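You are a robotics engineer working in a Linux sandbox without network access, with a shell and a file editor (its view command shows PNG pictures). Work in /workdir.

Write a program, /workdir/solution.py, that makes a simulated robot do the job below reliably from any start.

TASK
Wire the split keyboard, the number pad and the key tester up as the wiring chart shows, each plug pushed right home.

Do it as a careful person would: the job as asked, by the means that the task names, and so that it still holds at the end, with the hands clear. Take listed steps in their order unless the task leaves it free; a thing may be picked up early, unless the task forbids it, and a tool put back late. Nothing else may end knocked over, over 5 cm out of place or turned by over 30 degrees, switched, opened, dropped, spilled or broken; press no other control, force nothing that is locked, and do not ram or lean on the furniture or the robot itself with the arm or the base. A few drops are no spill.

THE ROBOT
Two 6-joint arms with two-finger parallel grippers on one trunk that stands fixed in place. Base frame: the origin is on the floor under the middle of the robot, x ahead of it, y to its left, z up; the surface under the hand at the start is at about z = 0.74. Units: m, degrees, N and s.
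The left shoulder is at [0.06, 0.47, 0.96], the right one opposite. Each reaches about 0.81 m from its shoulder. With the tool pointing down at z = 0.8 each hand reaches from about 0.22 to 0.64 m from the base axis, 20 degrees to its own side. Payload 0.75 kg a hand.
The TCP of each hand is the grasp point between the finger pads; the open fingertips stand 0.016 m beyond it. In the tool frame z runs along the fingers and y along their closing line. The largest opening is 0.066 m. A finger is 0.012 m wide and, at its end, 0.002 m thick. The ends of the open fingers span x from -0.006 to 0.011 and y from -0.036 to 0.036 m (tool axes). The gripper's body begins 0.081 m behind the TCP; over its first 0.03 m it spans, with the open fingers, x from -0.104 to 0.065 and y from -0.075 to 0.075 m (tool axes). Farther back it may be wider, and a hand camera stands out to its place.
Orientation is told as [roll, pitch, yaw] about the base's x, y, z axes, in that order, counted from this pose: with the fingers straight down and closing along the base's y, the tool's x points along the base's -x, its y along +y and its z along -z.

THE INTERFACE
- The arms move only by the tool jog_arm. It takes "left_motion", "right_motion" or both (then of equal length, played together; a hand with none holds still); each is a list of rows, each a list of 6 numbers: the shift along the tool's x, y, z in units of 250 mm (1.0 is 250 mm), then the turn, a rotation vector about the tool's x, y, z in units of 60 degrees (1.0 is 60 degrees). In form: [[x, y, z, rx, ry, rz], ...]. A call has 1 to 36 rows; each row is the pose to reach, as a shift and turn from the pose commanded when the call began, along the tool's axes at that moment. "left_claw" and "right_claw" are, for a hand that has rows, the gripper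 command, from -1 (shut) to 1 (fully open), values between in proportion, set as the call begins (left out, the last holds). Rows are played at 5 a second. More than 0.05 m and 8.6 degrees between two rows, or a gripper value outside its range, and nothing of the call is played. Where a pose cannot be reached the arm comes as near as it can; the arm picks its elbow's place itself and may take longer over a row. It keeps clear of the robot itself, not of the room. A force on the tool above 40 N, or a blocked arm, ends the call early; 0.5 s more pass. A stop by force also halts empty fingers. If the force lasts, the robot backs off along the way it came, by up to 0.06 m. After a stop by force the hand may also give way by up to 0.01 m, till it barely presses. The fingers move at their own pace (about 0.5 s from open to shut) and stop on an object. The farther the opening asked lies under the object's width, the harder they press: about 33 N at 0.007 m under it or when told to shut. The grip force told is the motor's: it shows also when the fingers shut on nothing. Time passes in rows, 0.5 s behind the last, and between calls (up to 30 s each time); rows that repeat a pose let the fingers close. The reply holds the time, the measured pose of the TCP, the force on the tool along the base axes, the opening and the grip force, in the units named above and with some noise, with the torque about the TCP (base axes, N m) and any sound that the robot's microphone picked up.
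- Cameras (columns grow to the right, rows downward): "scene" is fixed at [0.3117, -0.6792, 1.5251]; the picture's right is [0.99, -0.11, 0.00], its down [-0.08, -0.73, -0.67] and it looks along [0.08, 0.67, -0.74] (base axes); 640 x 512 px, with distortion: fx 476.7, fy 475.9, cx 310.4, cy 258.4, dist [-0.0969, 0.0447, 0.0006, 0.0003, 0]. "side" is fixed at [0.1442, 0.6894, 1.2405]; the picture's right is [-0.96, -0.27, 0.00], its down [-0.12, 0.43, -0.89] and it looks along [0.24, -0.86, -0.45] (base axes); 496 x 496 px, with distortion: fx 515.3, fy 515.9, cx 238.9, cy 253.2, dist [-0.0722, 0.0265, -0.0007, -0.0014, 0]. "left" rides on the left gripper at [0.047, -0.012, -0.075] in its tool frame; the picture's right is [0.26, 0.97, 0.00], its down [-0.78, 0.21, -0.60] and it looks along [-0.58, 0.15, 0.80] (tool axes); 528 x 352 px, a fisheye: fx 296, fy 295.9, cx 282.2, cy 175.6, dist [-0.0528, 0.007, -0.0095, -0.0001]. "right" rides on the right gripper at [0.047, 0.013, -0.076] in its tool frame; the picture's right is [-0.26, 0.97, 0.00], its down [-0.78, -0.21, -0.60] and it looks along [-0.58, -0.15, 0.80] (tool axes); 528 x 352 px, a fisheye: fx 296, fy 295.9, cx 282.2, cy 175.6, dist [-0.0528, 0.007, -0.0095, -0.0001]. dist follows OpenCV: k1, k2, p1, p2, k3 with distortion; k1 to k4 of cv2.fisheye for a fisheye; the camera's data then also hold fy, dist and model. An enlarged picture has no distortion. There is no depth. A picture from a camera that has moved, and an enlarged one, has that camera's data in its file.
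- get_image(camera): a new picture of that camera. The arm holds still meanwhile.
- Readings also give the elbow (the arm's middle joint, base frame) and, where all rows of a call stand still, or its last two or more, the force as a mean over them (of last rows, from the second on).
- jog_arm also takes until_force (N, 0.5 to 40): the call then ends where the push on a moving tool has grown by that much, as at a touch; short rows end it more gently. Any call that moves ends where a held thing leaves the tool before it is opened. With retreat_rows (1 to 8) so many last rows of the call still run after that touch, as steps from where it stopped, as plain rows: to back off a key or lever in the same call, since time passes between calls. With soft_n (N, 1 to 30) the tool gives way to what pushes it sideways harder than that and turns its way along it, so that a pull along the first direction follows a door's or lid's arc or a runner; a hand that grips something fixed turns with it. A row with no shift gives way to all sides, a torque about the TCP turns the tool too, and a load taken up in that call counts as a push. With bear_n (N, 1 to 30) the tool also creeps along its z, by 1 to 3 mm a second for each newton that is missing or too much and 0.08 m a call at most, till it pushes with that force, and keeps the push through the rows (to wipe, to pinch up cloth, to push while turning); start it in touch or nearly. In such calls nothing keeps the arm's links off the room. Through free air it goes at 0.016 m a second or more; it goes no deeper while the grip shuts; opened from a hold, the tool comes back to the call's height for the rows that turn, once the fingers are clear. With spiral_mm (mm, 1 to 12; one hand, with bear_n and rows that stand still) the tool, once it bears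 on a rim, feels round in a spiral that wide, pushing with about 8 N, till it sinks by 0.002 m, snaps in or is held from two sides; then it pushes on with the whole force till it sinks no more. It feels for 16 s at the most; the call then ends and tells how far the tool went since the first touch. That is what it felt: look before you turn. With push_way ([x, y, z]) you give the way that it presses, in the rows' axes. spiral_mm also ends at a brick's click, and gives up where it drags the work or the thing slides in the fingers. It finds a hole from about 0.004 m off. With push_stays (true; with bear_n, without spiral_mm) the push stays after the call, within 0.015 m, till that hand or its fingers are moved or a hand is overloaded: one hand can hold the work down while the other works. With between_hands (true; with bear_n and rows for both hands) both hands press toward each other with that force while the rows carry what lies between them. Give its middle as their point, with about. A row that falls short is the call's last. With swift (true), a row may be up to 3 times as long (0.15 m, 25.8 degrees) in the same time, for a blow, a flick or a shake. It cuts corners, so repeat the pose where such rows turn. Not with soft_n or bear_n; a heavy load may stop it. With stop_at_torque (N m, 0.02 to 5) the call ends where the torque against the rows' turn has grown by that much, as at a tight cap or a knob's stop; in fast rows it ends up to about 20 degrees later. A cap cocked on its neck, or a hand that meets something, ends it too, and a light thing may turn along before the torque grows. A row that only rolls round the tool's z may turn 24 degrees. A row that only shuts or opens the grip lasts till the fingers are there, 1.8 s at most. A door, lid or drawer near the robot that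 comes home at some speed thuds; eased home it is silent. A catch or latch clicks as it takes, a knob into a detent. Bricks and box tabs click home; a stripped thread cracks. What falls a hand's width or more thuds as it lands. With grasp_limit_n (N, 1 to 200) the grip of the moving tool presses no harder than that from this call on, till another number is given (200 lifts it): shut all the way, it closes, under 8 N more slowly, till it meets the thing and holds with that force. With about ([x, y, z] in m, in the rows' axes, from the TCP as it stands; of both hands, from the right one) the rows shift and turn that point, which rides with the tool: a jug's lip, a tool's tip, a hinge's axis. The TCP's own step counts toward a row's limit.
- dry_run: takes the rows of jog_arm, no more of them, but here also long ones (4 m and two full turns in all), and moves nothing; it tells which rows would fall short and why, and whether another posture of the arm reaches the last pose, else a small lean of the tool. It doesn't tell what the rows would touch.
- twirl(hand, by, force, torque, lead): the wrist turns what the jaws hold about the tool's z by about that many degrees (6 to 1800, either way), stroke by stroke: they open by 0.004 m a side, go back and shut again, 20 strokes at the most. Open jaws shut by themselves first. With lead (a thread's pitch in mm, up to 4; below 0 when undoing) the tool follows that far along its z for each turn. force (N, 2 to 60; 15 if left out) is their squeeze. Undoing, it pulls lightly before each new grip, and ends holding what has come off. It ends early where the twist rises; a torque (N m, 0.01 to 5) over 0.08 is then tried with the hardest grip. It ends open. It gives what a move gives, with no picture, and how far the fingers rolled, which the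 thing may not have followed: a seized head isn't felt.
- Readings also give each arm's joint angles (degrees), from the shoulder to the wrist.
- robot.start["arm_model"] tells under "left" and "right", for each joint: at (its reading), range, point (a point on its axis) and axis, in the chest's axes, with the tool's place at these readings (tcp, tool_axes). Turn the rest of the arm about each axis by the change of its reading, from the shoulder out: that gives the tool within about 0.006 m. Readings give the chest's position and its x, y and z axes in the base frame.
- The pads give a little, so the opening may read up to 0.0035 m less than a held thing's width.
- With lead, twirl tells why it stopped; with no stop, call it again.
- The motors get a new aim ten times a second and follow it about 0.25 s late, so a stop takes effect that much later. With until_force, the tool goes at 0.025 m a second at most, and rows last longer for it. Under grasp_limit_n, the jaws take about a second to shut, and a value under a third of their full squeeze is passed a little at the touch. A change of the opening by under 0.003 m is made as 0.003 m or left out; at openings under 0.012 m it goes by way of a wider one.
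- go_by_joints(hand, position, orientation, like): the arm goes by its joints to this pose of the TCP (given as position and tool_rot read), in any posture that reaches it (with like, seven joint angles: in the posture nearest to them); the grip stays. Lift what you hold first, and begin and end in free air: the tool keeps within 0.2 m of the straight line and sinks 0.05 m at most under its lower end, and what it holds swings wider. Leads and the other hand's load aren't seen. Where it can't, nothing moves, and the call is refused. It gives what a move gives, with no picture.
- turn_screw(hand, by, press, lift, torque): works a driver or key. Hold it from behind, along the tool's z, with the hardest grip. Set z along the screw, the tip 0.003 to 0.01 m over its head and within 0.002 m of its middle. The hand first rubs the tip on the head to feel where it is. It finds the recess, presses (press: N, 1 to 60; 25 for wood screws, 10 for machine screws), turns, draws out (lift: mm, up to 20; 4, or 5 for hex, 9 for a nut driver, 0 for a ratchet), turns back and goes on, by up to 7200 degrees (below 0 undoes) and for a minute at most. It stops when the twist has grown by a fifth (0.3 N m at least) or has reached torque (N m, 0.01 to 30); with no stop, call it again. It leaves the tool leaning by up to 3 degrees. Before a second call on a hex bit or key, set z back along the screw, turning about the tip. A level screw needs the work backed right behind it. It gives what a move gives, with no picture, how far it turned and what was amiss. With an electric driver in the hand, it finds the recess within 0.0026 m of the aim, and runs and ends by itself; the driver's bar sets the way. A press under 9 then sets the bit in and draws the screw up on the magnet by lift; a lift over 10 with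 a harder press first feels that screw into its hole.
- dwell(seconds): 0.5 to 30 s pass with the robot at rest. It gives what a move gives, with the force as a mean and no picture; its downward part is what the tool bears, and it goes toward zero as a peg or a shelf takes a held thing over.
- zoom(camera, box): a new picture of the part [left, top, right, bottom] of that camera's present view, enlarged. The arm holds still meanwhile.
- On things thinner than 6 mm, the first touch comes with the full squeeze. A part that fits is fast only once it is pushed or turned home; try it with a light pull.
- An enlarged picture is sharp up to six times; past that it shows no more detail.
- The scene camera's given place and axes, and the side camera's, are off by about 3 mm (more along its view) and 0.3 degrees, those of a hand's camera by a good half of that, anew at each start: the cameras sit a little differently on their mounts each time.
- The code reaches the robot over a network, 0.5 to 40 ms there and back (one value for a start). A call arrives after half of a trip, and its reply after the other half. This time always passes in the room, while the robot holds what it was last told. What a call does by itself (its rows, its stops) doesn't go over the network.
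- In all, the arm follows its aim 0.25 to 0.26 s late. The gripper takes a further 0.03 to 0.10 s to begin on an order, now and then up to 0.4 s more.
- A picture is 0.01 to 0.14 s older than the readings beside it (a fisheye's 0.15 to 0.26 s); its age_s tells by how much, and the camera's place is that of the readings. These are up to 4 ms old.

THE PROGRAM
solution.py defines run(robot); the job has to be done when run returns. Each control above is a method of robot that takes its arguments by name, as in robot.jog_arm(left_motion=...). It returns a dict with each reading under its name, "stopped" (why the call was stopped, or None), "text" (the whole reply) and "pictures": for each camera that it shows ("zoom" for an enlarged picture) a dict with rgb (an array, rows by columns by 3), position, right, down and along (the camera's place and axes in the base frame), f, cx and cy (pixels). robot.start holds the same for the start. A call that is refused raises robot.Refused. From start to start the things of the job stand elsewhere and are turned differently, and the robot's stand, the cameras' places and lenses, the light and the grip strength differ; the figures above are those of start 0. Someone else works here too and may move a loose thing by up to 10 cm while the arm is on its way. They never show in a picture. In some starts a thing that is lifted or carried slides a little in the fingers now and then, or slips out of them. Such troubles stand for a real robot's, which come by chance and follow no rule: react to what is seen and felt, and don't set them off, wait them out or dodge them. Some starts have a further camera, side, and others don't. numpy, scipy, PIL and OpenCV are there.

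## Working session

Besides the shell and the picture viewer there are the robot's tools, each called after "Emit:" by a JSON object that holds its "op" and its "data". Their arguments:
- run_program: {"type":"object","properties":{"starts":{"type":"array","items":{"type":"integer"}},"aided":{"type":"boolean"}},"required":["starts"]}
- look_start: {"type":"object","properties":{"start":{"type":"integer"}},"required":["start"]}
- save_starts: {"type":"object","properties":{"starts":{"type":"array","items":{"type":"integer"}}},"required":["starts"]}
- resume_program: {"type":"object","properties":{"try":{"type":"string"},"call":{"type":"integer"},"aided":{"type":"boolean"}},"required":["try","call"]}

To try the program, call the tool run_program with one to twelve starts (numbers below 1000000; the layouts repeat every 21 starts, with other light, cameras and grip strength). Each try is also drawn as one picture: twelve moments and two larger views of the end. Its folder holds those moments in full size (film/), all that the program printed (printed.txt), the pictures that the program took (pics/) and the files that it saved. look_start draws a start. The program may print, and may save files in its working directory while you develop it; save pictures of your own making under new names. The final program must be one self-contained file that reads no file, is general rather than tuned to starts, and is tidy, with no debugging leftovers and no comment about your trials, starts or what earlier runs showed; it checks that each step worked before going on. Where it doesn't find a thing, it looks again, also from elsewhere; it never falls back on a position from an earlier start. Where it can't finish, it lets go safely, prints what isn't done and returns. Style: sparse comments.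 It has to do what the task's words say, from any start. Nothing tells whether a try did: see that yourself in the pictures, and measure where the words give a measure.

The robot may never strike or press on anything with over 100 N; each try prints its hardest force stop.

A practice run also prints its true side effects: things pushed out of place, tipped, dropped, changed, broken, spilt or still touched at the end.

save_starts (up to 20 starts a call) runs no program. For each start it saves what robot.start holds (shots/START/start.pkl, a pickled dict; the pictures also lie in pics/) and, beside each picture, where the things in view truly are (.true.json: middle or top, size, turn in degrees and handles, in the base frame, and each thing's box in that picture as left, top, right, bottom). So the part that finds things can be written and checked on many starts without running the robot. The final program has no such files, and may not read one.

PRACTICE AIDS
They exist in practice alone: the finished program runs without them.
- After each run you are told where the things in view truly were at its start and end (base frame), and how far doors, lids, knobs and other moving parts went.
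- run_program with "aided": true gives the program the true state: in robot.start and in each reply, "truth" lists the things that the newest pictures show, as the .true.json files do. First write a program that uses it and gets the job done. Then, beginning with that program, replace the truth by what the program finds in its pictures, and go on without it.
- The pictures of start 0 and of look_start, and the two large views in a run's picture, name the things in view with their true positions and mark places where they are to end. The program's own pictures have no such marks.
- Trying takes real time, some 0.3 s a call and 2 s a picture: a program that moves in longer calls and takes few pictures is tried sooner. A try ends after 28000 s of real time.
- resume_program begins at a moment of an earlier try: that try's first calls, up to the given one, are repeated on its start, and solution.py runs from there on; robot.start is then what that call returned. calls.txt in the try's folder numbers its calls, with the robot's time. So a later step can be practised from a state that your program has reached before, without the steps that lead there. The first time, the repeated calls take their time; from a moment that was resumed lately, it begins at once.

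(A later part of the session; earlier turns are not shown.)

```bash
cd /workdir; sed -n 1,560p src/60_job.py
```

```text
# The row of devices from left to right: half width, height, and the sockets' labels, kinds and places (mm).
DEVICES = {'power pack': (30, 66, [('OUT', 'barrel', 0)]),
           'key tester': (65, 55, [('POWER', 'barrel', 42), ('USB 1', 'usb_a', 0), ('USB 2', 'usb_a', -42)]),
           'number pad': (44, 41, [('USB', 'usb_c', 0)]),
           'main half': (65, 41, [('USB', 'usb_c', 35), ('LINK', 'jack', -40)]),
           'second half': (65, 41, [('LINK', 'jack', 40)])}
PITCHES = range(0, -45, -4)
NO_FORCE = np.zeros(3)
CARRY_HEIGHT = TABLE + 0.048
EMPTY, STARTED, HOME = range(3)
SEATED = np.vstack([np.insert(patch(-26, 0, -6, 6, 4), 2, 5, 1), np.insert(patch(-50, -26, 0, 0, 4), 2, 2, 1)]) * MM
# Ways in which a plug may have moved in the fingers: along, up (mm) and tilted (degrees).
SLIPS = [(0, 0, 0), (0, 0, -12), (0, 0, 12), (4, 0, 0), (-4, 0, 0), (0, -4, 0), (4, 0, -12), (-4, 0, 12),
         (0, 0, -24), (0, 0, 24), (8, 0, 0), (-8, 0, 0), (-12, 0, 0), (12, 0, 0), (0, -5, 20), (0, -5, -20)]


class Setback(Exception):
    """A step did not work; the hand lets go and the job is planned anew."""


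class Socket:
    def __init__(self, device, label, kind, offset):
        self.device, self.name, self.kind, self.offset = device, f'{device} {label}', kind, offset * MM
        self.pin, self.colour, self.sort = PINS[kind][0] * MM, None, None
        self.pose, self.state, self.shortfall, self.tries, self.pushes, self.detours = None, EMPTY, 0.0, 0, 0, 0

    def face(self):
        """The middle of the device's front, at the table."""
        return self.pose @ shift(0, -self.offset, -SOCKET_HEIGHTS[self.kind])


def grasp_of(kind, pitch, flipped=False, clearance=1.2 * MM):
    """The tool in a plug's frame, with the fingertips so far above the plug's underside."""
    R = tool_axes(pitch, 180 * flipped)
    back = 13.5 + (0 if flipped else 0.6 * np.clip(pitch + 16, 0, 10))
    tips = np.c_[FINGER[:2, 0], [0, 0], FINGER[:2, 1]] * MM
    drop = ((PAD - tips) @ R.T)[:, 2].max()
    return frame(R, np.array([-back * MM, 0, drop - BODIES[kind][2] / 2 * MM + clearance]) - R @ PAD)


def stance(plug):
    """A plug's pose, leaning only as far as the fingers need to follow it; level where it stands on edge."""
    roll, pitch, yaw = angles(plug.pose)
    roll = np.sign(roll) * np.clip(abs(roll) - 7, 0, 26) * (abs(roll) < 42 or plug.kind in ROUND)
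    return frame(euler(roll, np.sign(pitch) * np.clip(abs(pitch) - 4, 0, 14), yaw), plug.pose[:3, 3])


def landing(grasp, opening, strands):
    """Where along a plug the fingers can come down with the least of other cables caught, and how much that is."""
    caught = {offset: in_fingers(shift(offset) @ grasp, opening, strands).sum() for offset in np.arange(-30, 13, 6) * MM}
    offset = min(caught, key=lambda offset: caught[offset] + abs(offset) / MM)
    return offset, caught[offset]


def distance_to(point, corners):
    corners = np.array(corners)[:, :2]
    line = corners[:-1] + np.linspace(0, 1, 20)[:, None, None] * np.diff(corners, axis=0)
    return norm(line - point[:2], axis=-1).min()


def blocks(pose, socket):
    x, y, _ = carry(inv(socket.pose) @ pose, np.outer([6, -13, -30], EYE[0]) * MM).T
    return SOCKET_HEIGHTS[socket.kind] < 0.02 and ((x > -0.058) & (np.abs(y) < 0.02)).any()


class Order:
    """Finds the moves that tangle the cables least. The cables' ends lie side by side, each in a lane along the row.

    The twist of two cables names the upper one at each crossing, the foremost first. A plug that is carried over an end of
    the other cable undoes that crossing if its own cord is on top there; else it adds one, and hooks the other cord.
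    """

    def __init__(self, sockets, jobs):
        self.sockets, self.start = sockets, tuple(dict(jobs).get(socket) for socket in sockets)
        self.seats = [Plug(*socket.sort, socket.pose, 3) for socket in sockets]
        self.ends = {colour: [k for k, socket in enumerate(sockets) if socket.colour == colour] for colour in CABLES}
        self.front = min(socket.pose[0, 3] for socket in sockets)
        ends = [plug or seat for plug, seat in zip(self.start, self.seats)]
        for (_, plug), colour in product(jobs, CABLES):
            for k, twin in (self.ends[colour], self.ends[colour][::-1]) if colour != plug.colour else ():
                self.keep_side(plug, ends[k], ends[twin])

    @staticmethod
    def keep_side(plug, end, twin):
        """Puts a plug's lane on that side of an end further ahead on which it lies of that end's cord."""
        x, y, _ = plug.middle()
        marks = plug.marks.get(end.colour, np.zeros((0, 2)))
        cord = min(marks[np.abs(marks[:, 0] - x) < 0.003, 1], key=lambda y: abs(y - end.lane), default=np.inf)
        if end.middle()[0] > x + 0.02 and abs(cord - end.lane) < min(0.08, abs(cord - twin.lane)):
            if (y - cord) * (plug.lane - end.lane) < 0:
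                plug.lane = end.lane + np.sign(y - cord) * MM

    def lanes(self, plugs):
        return [(plug or seat).lane for plug, seat in zip(plugs, self.seats)]

    def rank(self, lanes, pair):
        """Odd where the ends of two cables alternate, 2 where one's lie between the other's, 0 where they lie apart."""
        first, second = pair
        return sum(lanes[a] < lanes[b] for a in self.ends[first] for b in self.ends[second]) % 4

    @lru_cache(None)
    def trail(self, plug, goal):
        """Where the cord will run once a plug is at a goal."""
        head = carry(goal.pose, np.outer([-40, -80] if goal in self.seats else [-13, -55], EYE[0]) * MM)
        tail = carry(plug.pose, np.outer([-55, -110], EYE[0]) * MM)
        tail[:, 0] = np.minimum(tail[:, 0], head[-1, 0] - [0.04, 0.08])
        return np.vstack([head, tail])

    @lru_cache(None)
    def hindrance(self, k, plug, goal, j, other):
        """What it costs to move a plug before another: its cable is laid over the other plug, or the like."""
        trail, cord = self.trail(plug, goal), carry(other.pose, [[-0.035, 0, 0], [-0.11, 0, 0]])
        return (9 * np.exp(-(distance_to(other.middle(), trail) / 0.018)**2)
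                + 6 * (goal in self.seats and blocks(other.pose, self.sockets[k]))
                + max(0, 1 - distance_to(carry(self.seats[j].pose, [-0.04, 0, 0]), trail) / 0.03)
                + 2 * max(0, 1 - distance_to(plug.middle(), cord) / 0.025))

    @lru_cache(None)
    def clears(self, plug, goal, other):
        """Whether the cord comes to lie on the same side of another plug as its own plug does."""
        x, y, _ = other.middle()
        return (np.interp(x, *self.trail(plug, goal)[::-1, :2].T) - y) * (goal.lane - other.lane) > 0

    def move(self, plugs, twists, k, goal):
        """What it costs to carry a plug to a goal, and how the cables are twisted then."""
        lanes, plug, twists = self.lanes(plugs), plugs[k], dict(twists)
        cost = sum(self.hindrance(k, plug, goal, j, other) for j, other in enumerate(plugs) if other and j != k)
        riders = {other.colour for other in filter(None, plugs)
                  if twists.get(frozenset([plug.colour, other.colour]), ())[:1] == (other.colour,)}
        span = max(abs(goal.lane - lanes[j]) for j in self.ends[plug.colour] if j != k)
        cost += 15 * abs(goal.lane - plug.lane) * len(riders) + 30 * max(0, span + 0.14 - LENGTHS[plug.colour])
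        passed = [j for j, lane in enumerate(lanes) if (lane - plug.lane) * (lane - goal.lane) < 0]
        for j in sorted(passed, key=lambda j: abs(lanes[j] - plug.lane)):
            pair, lanes[k] = frozenset([plug.colour, self.sockets[j].colour]), lanes[j] + 1e-6 * (goal.lane - plug.lane)
            if len(pair) == 1:
                cost += 3
                continue
            twist, loose = twists[pair], plugs[j] is not None
            on_top = twist[:1] in ((plug.colour,), (None,))
            if twist and not (on_top and (not loose or self.clears(plug, goal, plugs[j]))):
                cost += 1 if twist[:1] == twist[1:2] else 4 + 4 * loose
            cost += 15 * abs(goal.lane - lanes[j]) * loose
            undone = on_top and (len(twist) > 1 or not self.rank(lanes, pair))
            twists[pair] = twist[1:] if undone else (plug.colour,) + twist
        return cost, twists

    @lru_cache(None)
    def laid(self, plug, other, lane):
        x = max(min(plug.middle()[0], other.middle()[0] + 0.02), self.front - 0.133)
        return Plug(*plug.sort, shift(x + 0.013, lane, TABLE), plug.quality)

    @lru_cache(None)
    def in_the_way(self, plug):
        return any(self.hindrance(k, other, self.seats[k], k, plug) > 5
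                   for k, other in enumerate(self.start) if other and other is not plug)

    def goals(self, plugs, twists, k):
        """Where a plug may go, and what that costs: into its socket, out of the way, or past a plug of a lower cable."""
        lanes, plug = self.lanes(plugs), plugs[k]
        yield 0.3 * all(plugs[j] for j in self.ends[plug.colour]) * sum(map(bool, plugs))**0.5, self.seats[k]
        if plug is not self.start[k]:
            return
        fee = 2 + 3 * self.sockets[k].detours
        for way in (-0.055, 0.055) if self.in_the_way(plug) else ():
            yield fee + 0.5, self.laid(plug, plug, plug.lane + way)
        for other in filter(None, plugs):
            twist, way = twists.get(frozenset([plug.colour, other.colour]), ()), other.lane - plug.lane
            if twist[:1] == (plug.colour,) != twist[1:2] and abs(way) < 0.1:
                room = min([0.1] + [abs(lane - other.lane) for lane in lanes if (lane - other.lane) * way > 0])
                yield (fee + 8 * abs(way) + 6 * max(0, 2.2 - other.quality),
                       self.laid(plug, other, other.lane + np.sign(way) * room / 2))

    def best(self, twists):
        """The cheapest moves that end with all plugs in, as (socket, plug, shift aside or None, twists after it)."""
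        queue, done, turn = [(0, 0, self.start, twists, [])], set(), 0
        while True:
            cost, _, plugs, twists, moves = heappop(queue)
            if not any(plugs):
                log('  plan %.1f' % cost, len(done), ' '.join(s.colour[0] + s.name[-1] * (s.colour == 'red') + s.kind[-1] * ('usb' in s.kind) + s.name[0] * (s.colour == 'green') + ('' if w is None else '>%d' % (w[1] * 1e3)) for s, _, w, _ in moves))
                return moves
            if (plugs, *twists.values()) in done:
                continue
            done.add((plugs, *twists.values()))
            for k, (socket, plug) in enumerate(zip(self.sockets, plugs)):
                for fee, goal in self.goals(plugs, twists, k) if plug else ():
                    aside, (more, after) = None if goal in self.seats else goal, self.move(plugs, twists, k, goal)
                    more += 5 * sum(len(set(twist)) > 1 for twist in after.values()) * (sum(map(bool, plugs)) == 1 and not aside)
                    more += 0 if moves else 2 * socket.tries + 3 * max(0, 2.2 - plug.quality)
                    move, turn = (socket, plug, aside and aside.middle() - plug.middle(), after), turn + 1
                    heappush(queue, (cost + fee + more, turn, plugs[:k] + (aside,) + plugs[k + 1:], after, moves + [move]))


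class Wiring:
    def __init__(self, robot):
        self.rig = Rig(robot)
        self.arms, self.look = self.rig.arms, self.rig.look
        self.sockets = [Socket(device, *entry) for device, (_, _, entries) in DEVICES.items() for entry in entries]
        self.surveyed, self.squared, self.rounds, self.snaps, self.pops = False, set(), 0, 0, 0
        self.loose, self.clutter, self.misses, self.held, self.trouble = [], [], [], None, None
        self.crossings, self.fumbles, self.on_edge = [], Counter(), Counter()
        self.twists = {frozenset(pair): () for pair in combinations(CABLES, 2)}

    def having(self, *states):
        return [socket for socket in self.sockets if socket.state in states]

    # Getting about

    def rise(self, arm, height=TABLE + 0.09):
        T = arm.pose()
        if T[2, 3] < height - 0.02:
            arm.step(shift(-0.004, 0, height - T[2, 3]) @ T, force=NO_FORCE, rest=0)

    def fly(self, arm, goal):
        """Takes an empty hand to a goal over the top of the cables; by its joints where the straight way is barred."""
        above = shift(z=max(0.01, TABLE + 0.075 - goal[2, 3])) @ goal
        for by_joints in (False, True):
            self.rise(arm)
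            if by_joints or not arm.anchored:
                arm.anchor(shift(z=0.03) @ (arm.as_read(above) if by_joints else arm.reading()))
            via = [above] if norm(arm.pose()[:2, 3] - goal[:2, 3]) > 0.03 else []
            if arm.step(goal, via, claw=WIDE_OPEN) and arm.anchored:
                return
            if self.rig.reply['stopped']:
                raise Setback('the hand was stopped on its way')
        if norm(arm.pose()[:3, 3] - goal[:3, 3]) > 0.03:
            raise Setback('the hand cannot get there')

    def park(self, arm):
        goal = frame(tool_axes(5), [0.32, arm.sign * 0.36, TABLE + 0.26])
        if norm(arm.pose()[:3, 3] - goal[:3, 3]) > 0.04:
            self.fly(arm, goal)

    def travel(self, arm, goal):
        self.park(self.arms[arm is self.arms[0]])
        self.fly(arm, goal)

    def easiest(self, goal_at):
        """The arm and the pitch that reach goal_at(pitch) best."""
        cost, k, pitch = min((arm.strain(goal_at(pitch)) + ((pitch + 16) / 12)**2, k, pitch)
                             for k, arm in enumerate(self.arms) for pitch in PITCHES[3:])
        if cost == np.inf:
            return self.arms[int(goal_at(0)[1, 3] < 0)], PITCHES[-1]
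        return self.arms[k], pitch

    def obstructed(self, tool, opening):
        """Whether the hand would meet the table, a device or a plug that is in."""
        points = carry(tool, hand_points(opening))
        for socket in self.sockets:
            half_width, height, _ = DEVICES[socket.device]
            x, y, z = carry(inv(socket.face()), points).T / MM
            if ((x > -1.5) & (np.abs(y) < half_width + 8) & (z < height + 8)).any():
                return True
            if socket.state != EMPTY and in_fingers(tool, opening, carry(socket.pose, SEATED), True).any():
                return True
        return points[:len(HAND), 2].min() < TABLE + 0.008

    # The chart and the sockets

    def chart_views(self):
        """Views of the chart behind the row, each with the board's rough plane: the first pictures, then new ones."""
        board = frame(euler(pitch=25), [0.77, 0.04, TABLE + 0.12])
        for picture in self.rig.robot.start['pictures'].values():
            yield View(picture), board
        for aside, arm in product((0.08, -0.1, 0, 0.2, -0.22), self.arms):
            place = np.array([0.32, aside / 2 + 0.15 * arm.sign, TABLE + 0.29 - 0.03 * (self.rounds % 3)])
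            x, y, _ = carry(board, [0, aside, 0]) - place
            self.travel(arm, frame(tool_axes(-12, np.degrees(np.arctan2(y, x))), place))
            yield self.look(arm, box_points(shift(y=aside) @ board, 0, 0, 260, 60)), shift(y=aside) @ board
< truncated lines 271-307 >
...ce in sightings]

    def survey(self):
        """Looks along the row till every empty socket is found."""
        found, wanted = [], self.having(EMPTY)
        for station in ((0.36, 0.83, 0.4), (0.39, 0.82, 0.43), (0.33, 0.83, 0.37), (0.27, 0.83, 0.45)):
            for kind, S in [sighting for arm in self.arms for sighting in self.scan(arm, *station)]:
                found = [(k, other) for k, other in found if norm(other[:2, 3] - S[:2, 3]) > 0.026] + [(kind, S)]
            found.sort(key=lambda item: -item[1][1, 3])
            if [kind for kind, _ in found] == [socket.kind for socket in wanted]:
                for socket, (_, S) in zip(wanted, found):
                    if socket.pose is not None:
                        self.move_device(socket, S)
                    socket.pose = S
                self.surveyed = True
                return
        self.surveyed = all(socket.pose is not None for socket in self.sockets)
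        raise Setback('not all sockets were found')

    def viewpoint(self, socket, pitch, ahead=0.0, aside=0.0, up=0.0):
        R = tool_axes(pitch, heading(socket.pose))
        height = 0.05 - SOCKET_HEIGHTS[socket.kind] + up
        T = frame(R, carry(socket.pose, [ahead - 0.035, aside, height]) - R @ PAD)
        while self.obstructed(T, WIDE_OPEN):
            T = shift(-0.002, 0, 0.004) @ T
        return T

    def move_device(self, socket, S):
        """Takes S as the socket's pose, and its neighbours along."""
        if socket.pose[0, 3] - S[0, 3] > 0.014 or abs(heading(S) - heading(socket.pose)) > 6:
            self.squared.discard(socket.device)
        change = S @ inv(socket.pose)
        for other in self.sockets:
            if other.device == socket.device:
                other.pose = level(change @ other.pose)

    def see_empty(self, arm, view, socket):
        for kind, S in self.sockets_in(arm, view, socket.pose, 14, 22, 14):
            if kind == socket.kind and abs(S[1, 3] - socket.pose[1, 3]) < (0.021 if kind == 'usb_a' else 0.03):
                self.move_device(socket, S)
                return True
        return False

    def locate(self, arm, socket, pitch):
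        """Measures an empty socket from near by, with the hand that will work on it."""
        for offset in ((0, 0, 0), (0, 0.018, 0.012), (0.015, -0.018, 0.025), (0.02, 0, 0.005)):
            self.travel(arm, self.viewpoint(socket, pitch, *offset))
            if self.see_empty(arm, self.look(arm, box_points(socket.pose, -12, 12, 32, 19)), socket):
                return
        if self.examine(socket) is None:
            self.surveyed = False
        raise Setback(f'{socket.name} is not as it was')

    def square(self, socket):
        """Slides a device back against the rail, which then holds it against the plugs."""
        corner = np.array([FINGER[0, 0], 0, FINGER[0, 1]]) * MM

        def tool_at(pitch, x):
            R, (_, y, z) = tool_axes(pitch), socket.face()[:3, 3]
            return frame(R, [x, y + 0.008 * np.sign(y) * (abs(y) < 0.04), z + 0.019] - R @ corner)

        rail = max(other.face()[0, 3] for other in self.sockets)
        arm, pitch = self.easiest(lambda pitch: tool_at(pitch, rail))
        self.locate(arm, socket, pitch)
        x = socket.face()[0, 3]
        arm.step(tool_at(pitch, x - 0.016), [shift(z=0.03) @ tool_at(pitch, x - 0.016)], claw=0.038)
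        arm.step(tool_at(pitch, x - 0.008))
        force, x = 0, carry(arm.pose(), corner)[0]
        for _ in range(50):
            pushed = arm.step(tool_at(pitch, x + 0.004), force=force * EYE[0], rest=2)
            before, x = x, carry(arm.pose(), corner)[0]
            log('  square', force, carry(arm.pose(), corner) * 1e3, np.array(arm.value('contact_force')))
            stuck = x - before < 0.0015
            if not pushed or (stuck and (force >= 17 or arm.value('contact_force')[0] < -27)):
                break
            force += 3.5 * stuck
        arm.step(tool_at(pitch, x - 0.02), [arm.pose()], force=NO_FORCE, rest=0)
        self.move_device(socket, shift(x, *socket.face()[1:3, 3]) @ inv(socket.face()) @ socket.pose)
        self.locate(arm, socket, pitch)
        self.squared.add(socket.device)

    def examine(self, socket):
        """Looks whether a socket is empty or its plug home or standing out; None where nothing could be told."""
        arm, pitch = self.easiest(lambda pitch: self.viewpoint(socket, pitch, 0.018))
        allowed, shortfalls = ((0.65 if socket.kind in ROUND else 0.5) + 0.45 * (socket.pushes > 1)) * MM, []
        for aside, up, radius in ((0, 0, 25), (0.015, 0.015, 25), (-0.015, 0.015, 35), (0, 0.03, 55)):
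            self.travel(arm, self.viewpoint(socket, pitch, 0.018, aside, up))
            view = self.look(arm, box_points(socket.pose, -20 - radius, 6, radius - 3, 12))
            shortfall = self.measure_shortfall(view, socket, radius * MM)
            if shortfall is not None:
                shortfalls.append(shortfall)
                if len(shortfalls) == 2 or not allowed - 0.2 * MM < shortfall < 2.5 * MM:
                    break
            elif not shortfalls and self.see_empty(arm, view, socket):
                socket.state = EMPTY
                return EMPTY
        if not shortfalls:
            return None
        socket.shortfall = np.mean(shortfalls)
        socket.state = HOME if socket.shortfall < allowed else STARTED
        return socket.state

    def measure_shortfall(self, view, socket, radius):
        """How far the plug in a socket stands out from being home; None where no plug shows in it."""
        place = socket.pose[:3, 3]
        floor = Floor(view, place[:2] - radius - [0.045, 0.01], place[:2] + radius + [-0.013, 0.01], place[2])
        places = [T[:3, 3] for _, T in floor.candidates(socket.colour) if norm(T[:3, 3] - place) < radius] + [place]
        starts = [frame(euler(yaw=heading(socket.pose) + yaw), p) @ shift(x * MM)
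                  for x, yaw in ((0, 0), (-5, 0), (5, 0), (0, -10), (0, 10)) for p in places]
        P, share = best_fit(view, starts, socket.sort, spread(6, 4), 3)
        if share < 0.45:
            return None
        hidden = view.hidden.copy()
        for cloud in (body_points(socket.kind), pin_points(socket.kind) * [0.2, 1, 1]):
            view.hide(view.pixels(cloud, P), 0.4 * view.scale(P))
        fits = [fit_socket(view, P @ frame(euler(yaw=yaw), [x, 0, 0]), None, spread(2, [1, 1, 2]), 1.2)
                for x in np.arange(0, socket.pin, 2 * MM) for yaw in (0, heading(inv(P) @ socket.pose))]
        S, plate = max(fits, key=lambda fit: fit[1] + likeness(view, fit[0], socket.kind)[0])
        match, view.hidden = likeness(view, S, socket.kind)[0], hidden
        front, eye = carry(inv(S), [P[:3, 3], view.pose[:3, 3]])
        on_axis = front + (eye - front) * front[2] / (front[2] - eye[2])
        askew = BODIES[socket.kind][1] / 2 * MM * max(0, abs((inv(S) @ P)[1, 0]) - 0.02)
        log('  check', socket.name, '%.2f %.2f %.2f' % (share, plate, match), front * 1e3, on_axis * 1e3, '%.2f' % (askew * 1e3))
        if plate < 0.6 or match < 0.6 or abs(front[2]) > 4 * MM or abs(on_axis[1]) > 2 * MM:
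            return None
        socket.pose = frame(socket.pose[:3, :3], S[:3, 3])
        return askew - on_axis[0]

    # Loose plugs

    def unplugged(self, view, candidates, colour):
        """The candidates but the plugs that are in; the farther off the camera, the more these may seem out of place."""
        for socket in self.having(HOME):
            if socket.colour == colour:
                seat, scale = view.pixels([-13 * MM, 0, 0], socket.pose), view.scale(socket.pose)
                spots = [view.pixels([-13 * MM, 0, 0], T) for _, T in candidates]
                alike = [(score - norm(spot - seat) / scale / 50 - abs(heading(inv(socket.pose) @ T)) / 60, k)
                         for k, ((score, T), spot) in enumerate(zip(candidates, spots))
                         if norm(spot - seat) < 18 * scale + 0.1 * view.f[0]]
                seen = spots[max(alike)[1]] if alike else seat
                candidates = [candidate for candidate, spot in zip(candidates, spots)
                              if min(norm(spot - seat), norm(spot - seen)) > 21 * scale]
        return candidates

    def plugs_in(self, view, low, high, wanted, leeway, height=TABLE + 5 * MM):
        floor, plugs = Floor(view, low, high, height), []
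        for colour, kind in sorted(set(wanted)):
            for score, T in self.unplugged(view, floor.candidates(colour), colour):
                plugs.append(fit_candidate(view, score, T, (colour, kind), leeway))
        return floor, [plug for plug in plugs if plug]

    def overview(self, arm, place, points, pitch=5):
        """A look from high up, where the hand errs otherwise than near the table."""
        self.travel(arm, frame(tool_axes(pitch), place))
        view = self.look(arm, points)
        view.pose = shift(*arm.high_error) @ view.pose
        return view

    def sweep(self):
        """Looks over the table for the plugs that are still loose."""
        wanted = [socket.sort for socket in self.having(EMPTY)]
        known = np.array([plug.middle()[1] for plug in self.loose if plug.sort in wanted] or [0.4])
        front = max(socket.pose[0, 3] for socket in self.sockets)
        rows = sorted(np.arange(0.36, -0.37, -0.18), key=lambda y: np.abs(known - y).min() > 0.11)
        seen, self.clutter, self.crossings = [], [], []
        for y, x, height in [(y, 0.32, 0.26) for y in rows] + [(y, 0.35, 0.19) for y in np.arange(0.45, -0.46, -0.18)]:
            arm = self.arms[int(y < 0)]
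            view = self.overview(arm, [x, y + 0.02 * (self.rounds % 3 - 1), TABLE + height],
                                 box_points(shift(front, y, TABLE), 250 - front / MM, 0, 115, 0))
            floor, plugs = self.plugs_in(view, (0.21, y - 0.14), (front + 0.008, y + 0.14), wanted,
                                         spread([6, 6, 4], [3, 3, 12]))
            marks = {colour: floor.points[mask][::5] for colour, mask in floor.masks.items()}
            self.clutter += marks.items()
            self.crossings += floor.crossings()
            for plug in plugs:
                plug.quality -= 0.3 * sum(plug.colour == colour and norm(plug.middle() - place) < 0.025
                                          for colour, place in self.misses)
                plug.quality -= 0.6 * (not self.before_row(plug.middle(), 0.05))
                plug.finder, plug.marks = arm, marks
            seen += plugs
            self.loose = []
            for plug in sorted(seen, key=lambda plug: -plug.quality):
                same = [other for other in self.loose if other.colour == plug.colour]
                if (sum(other.kind == plug.kind for other in same) < wanted.count(plug.sort)
                        and all(norm(other.middle() - plug.middle()) > 0.018 for other in same)):
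                    self.loose.append(plug)
            if sum(plug.quality > 2.05 for plug in self.loose) == len(wanted):
                break

    def refind(self, arm, plug, radius, leeway):
        """Measures a plug anew; gives the view and the plug's pose, or None."""
        middle = plug.middle()
        view = self.look(arm, box_points(shift(*middle), -radius - 8, radius, radius, 0))
        reach = (radius + 30) * MM
        _, plugs = self.plugs_in(view, middle[:2] - reach, middle[:2] + reach, [plug.sort], leeway, middle[2])
        plugs = [other for other in plugs if other.sharp and norm(other.middle() - middle) < radius * MM
                 and abs(heading(inv(plug.pose) @ other.pose)) < 35]
        if not plugs:
            return None
        plug.pose = max(plugs, key=lambda other: other.quality - 10 * norm(other.middle() - middle)).pose
        return view, plug.pose

    def fumble(self, plug, what):
        """Counts a failed grasp. After one, the plug is taken higher up; after two, it is pulled away by its cord."""
        self.fumbles[plug.sort] += 1
        return Setback(f'the {plug.colour} plug {what}')

    def hover(self, arm, plug, grasp):
        """Brings the open fingers over a plug; gives the far and the near sighting of it."""
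        expected = plug.middle()
        for x, y, z in ((0.008, 0.04, -0.075), (0.015, 0, -0.1), (0.015, -0.03, -0.08)):
            above = level(plug.pose) @ grasp @ shift(x, arm.sign * y, z)
            self.travel(arm, above if arm.strain(above) < np.inf else level(plug.pose) @ grasp @ shift(z=z))
            far = self.refind(arm, plug, 45, spread([6, 6, 8], [4, 4, 12]))
            if far:
                break
        else:
            self.misses.append((plug.colour, plug.middle()))
            raise self.fumble(plug, 'is not where it was')
        for _ in range(3):
            before = level(plug.pose)
            if not arm.step(shift(z=0.028) @ before @ grasp, [shift(z=0.045) @ before @ grasp], claw=0.044):
                raise self.fumble(plug, 'cannot be reached')
            leeway = spread(6, [5, 5, 12])
            near = self.refind(arm, plug, 24, leeway) or self.refind(arm, plug, 40, leeway)
            if not near:
                raise self.fumble(plug, 'does not show from near by')
            if (np.abs(gap(before, level(plug.pose))) < spread(8, 6)).all():
                break
        if plug.finder:
            plug.finder.high_error[:2] += 0.7 * np.clip(plug.middle() - expected, -0.02, 0.02)[:2]
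            log('  high', plug.finder.side, (plug.middle() - expected) * 1e3, plug.finder.high_error * 1e3)
        return far, near

    def close_on(self, arm, start, goal, opening):
        """Lowers the fingers at start, slides them over the table to goal and shuts them; gives the width held."""
        if not (arm.step(shift(z=0.024) @ start, claw=opening) and arm.anchored):
            raise Setback('the hand did not get over the plug')
        for up in (0.014, 0.006):
            arm.nudge(PAD, carry(start, PAD) + up * UP, learn=up > 0.01)
        way = carry(goal, PAD) - carry(start, PAD)
        for part in np.linspace(0, 1, 2 + int(norm(way) / 0.012)) if norm(way) > MM else ():
            arm.nudge(PAD, carry(start, PAD) + part * way + 1.5 * MM * UP, learn=False)
        arm.nudge(PAD, carry(goal, PAD), learn=False)
        miss = carry(arm.pose(), PAD) - carry(goal, PAD)
        log('  down', miss * 1e3, np.array(arm.value('contact_force')))
        if miss[2] > 1.2 * MM:
            if arm.value('contact_force')[2] < 4:
                arm.nudge(PAD, carry(goal, PAD) - 0.7 * min(miss[2], 0.004) * UP, learn=False)
                log('  lower', (carry(arm.pose(), PAD) - carry(goal, PAD)) * 1e3, np.array(arm.value('contact_force')))
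            arm.step(arm.pose(), force=NO_FORCE, rest=1)
        arm.grip(0)
        log('  grip', '%.1f' % (arm.value('width') * 1e3), arm.value('grip_force'))
        return arm.value('width') + PAD_GIVE
```

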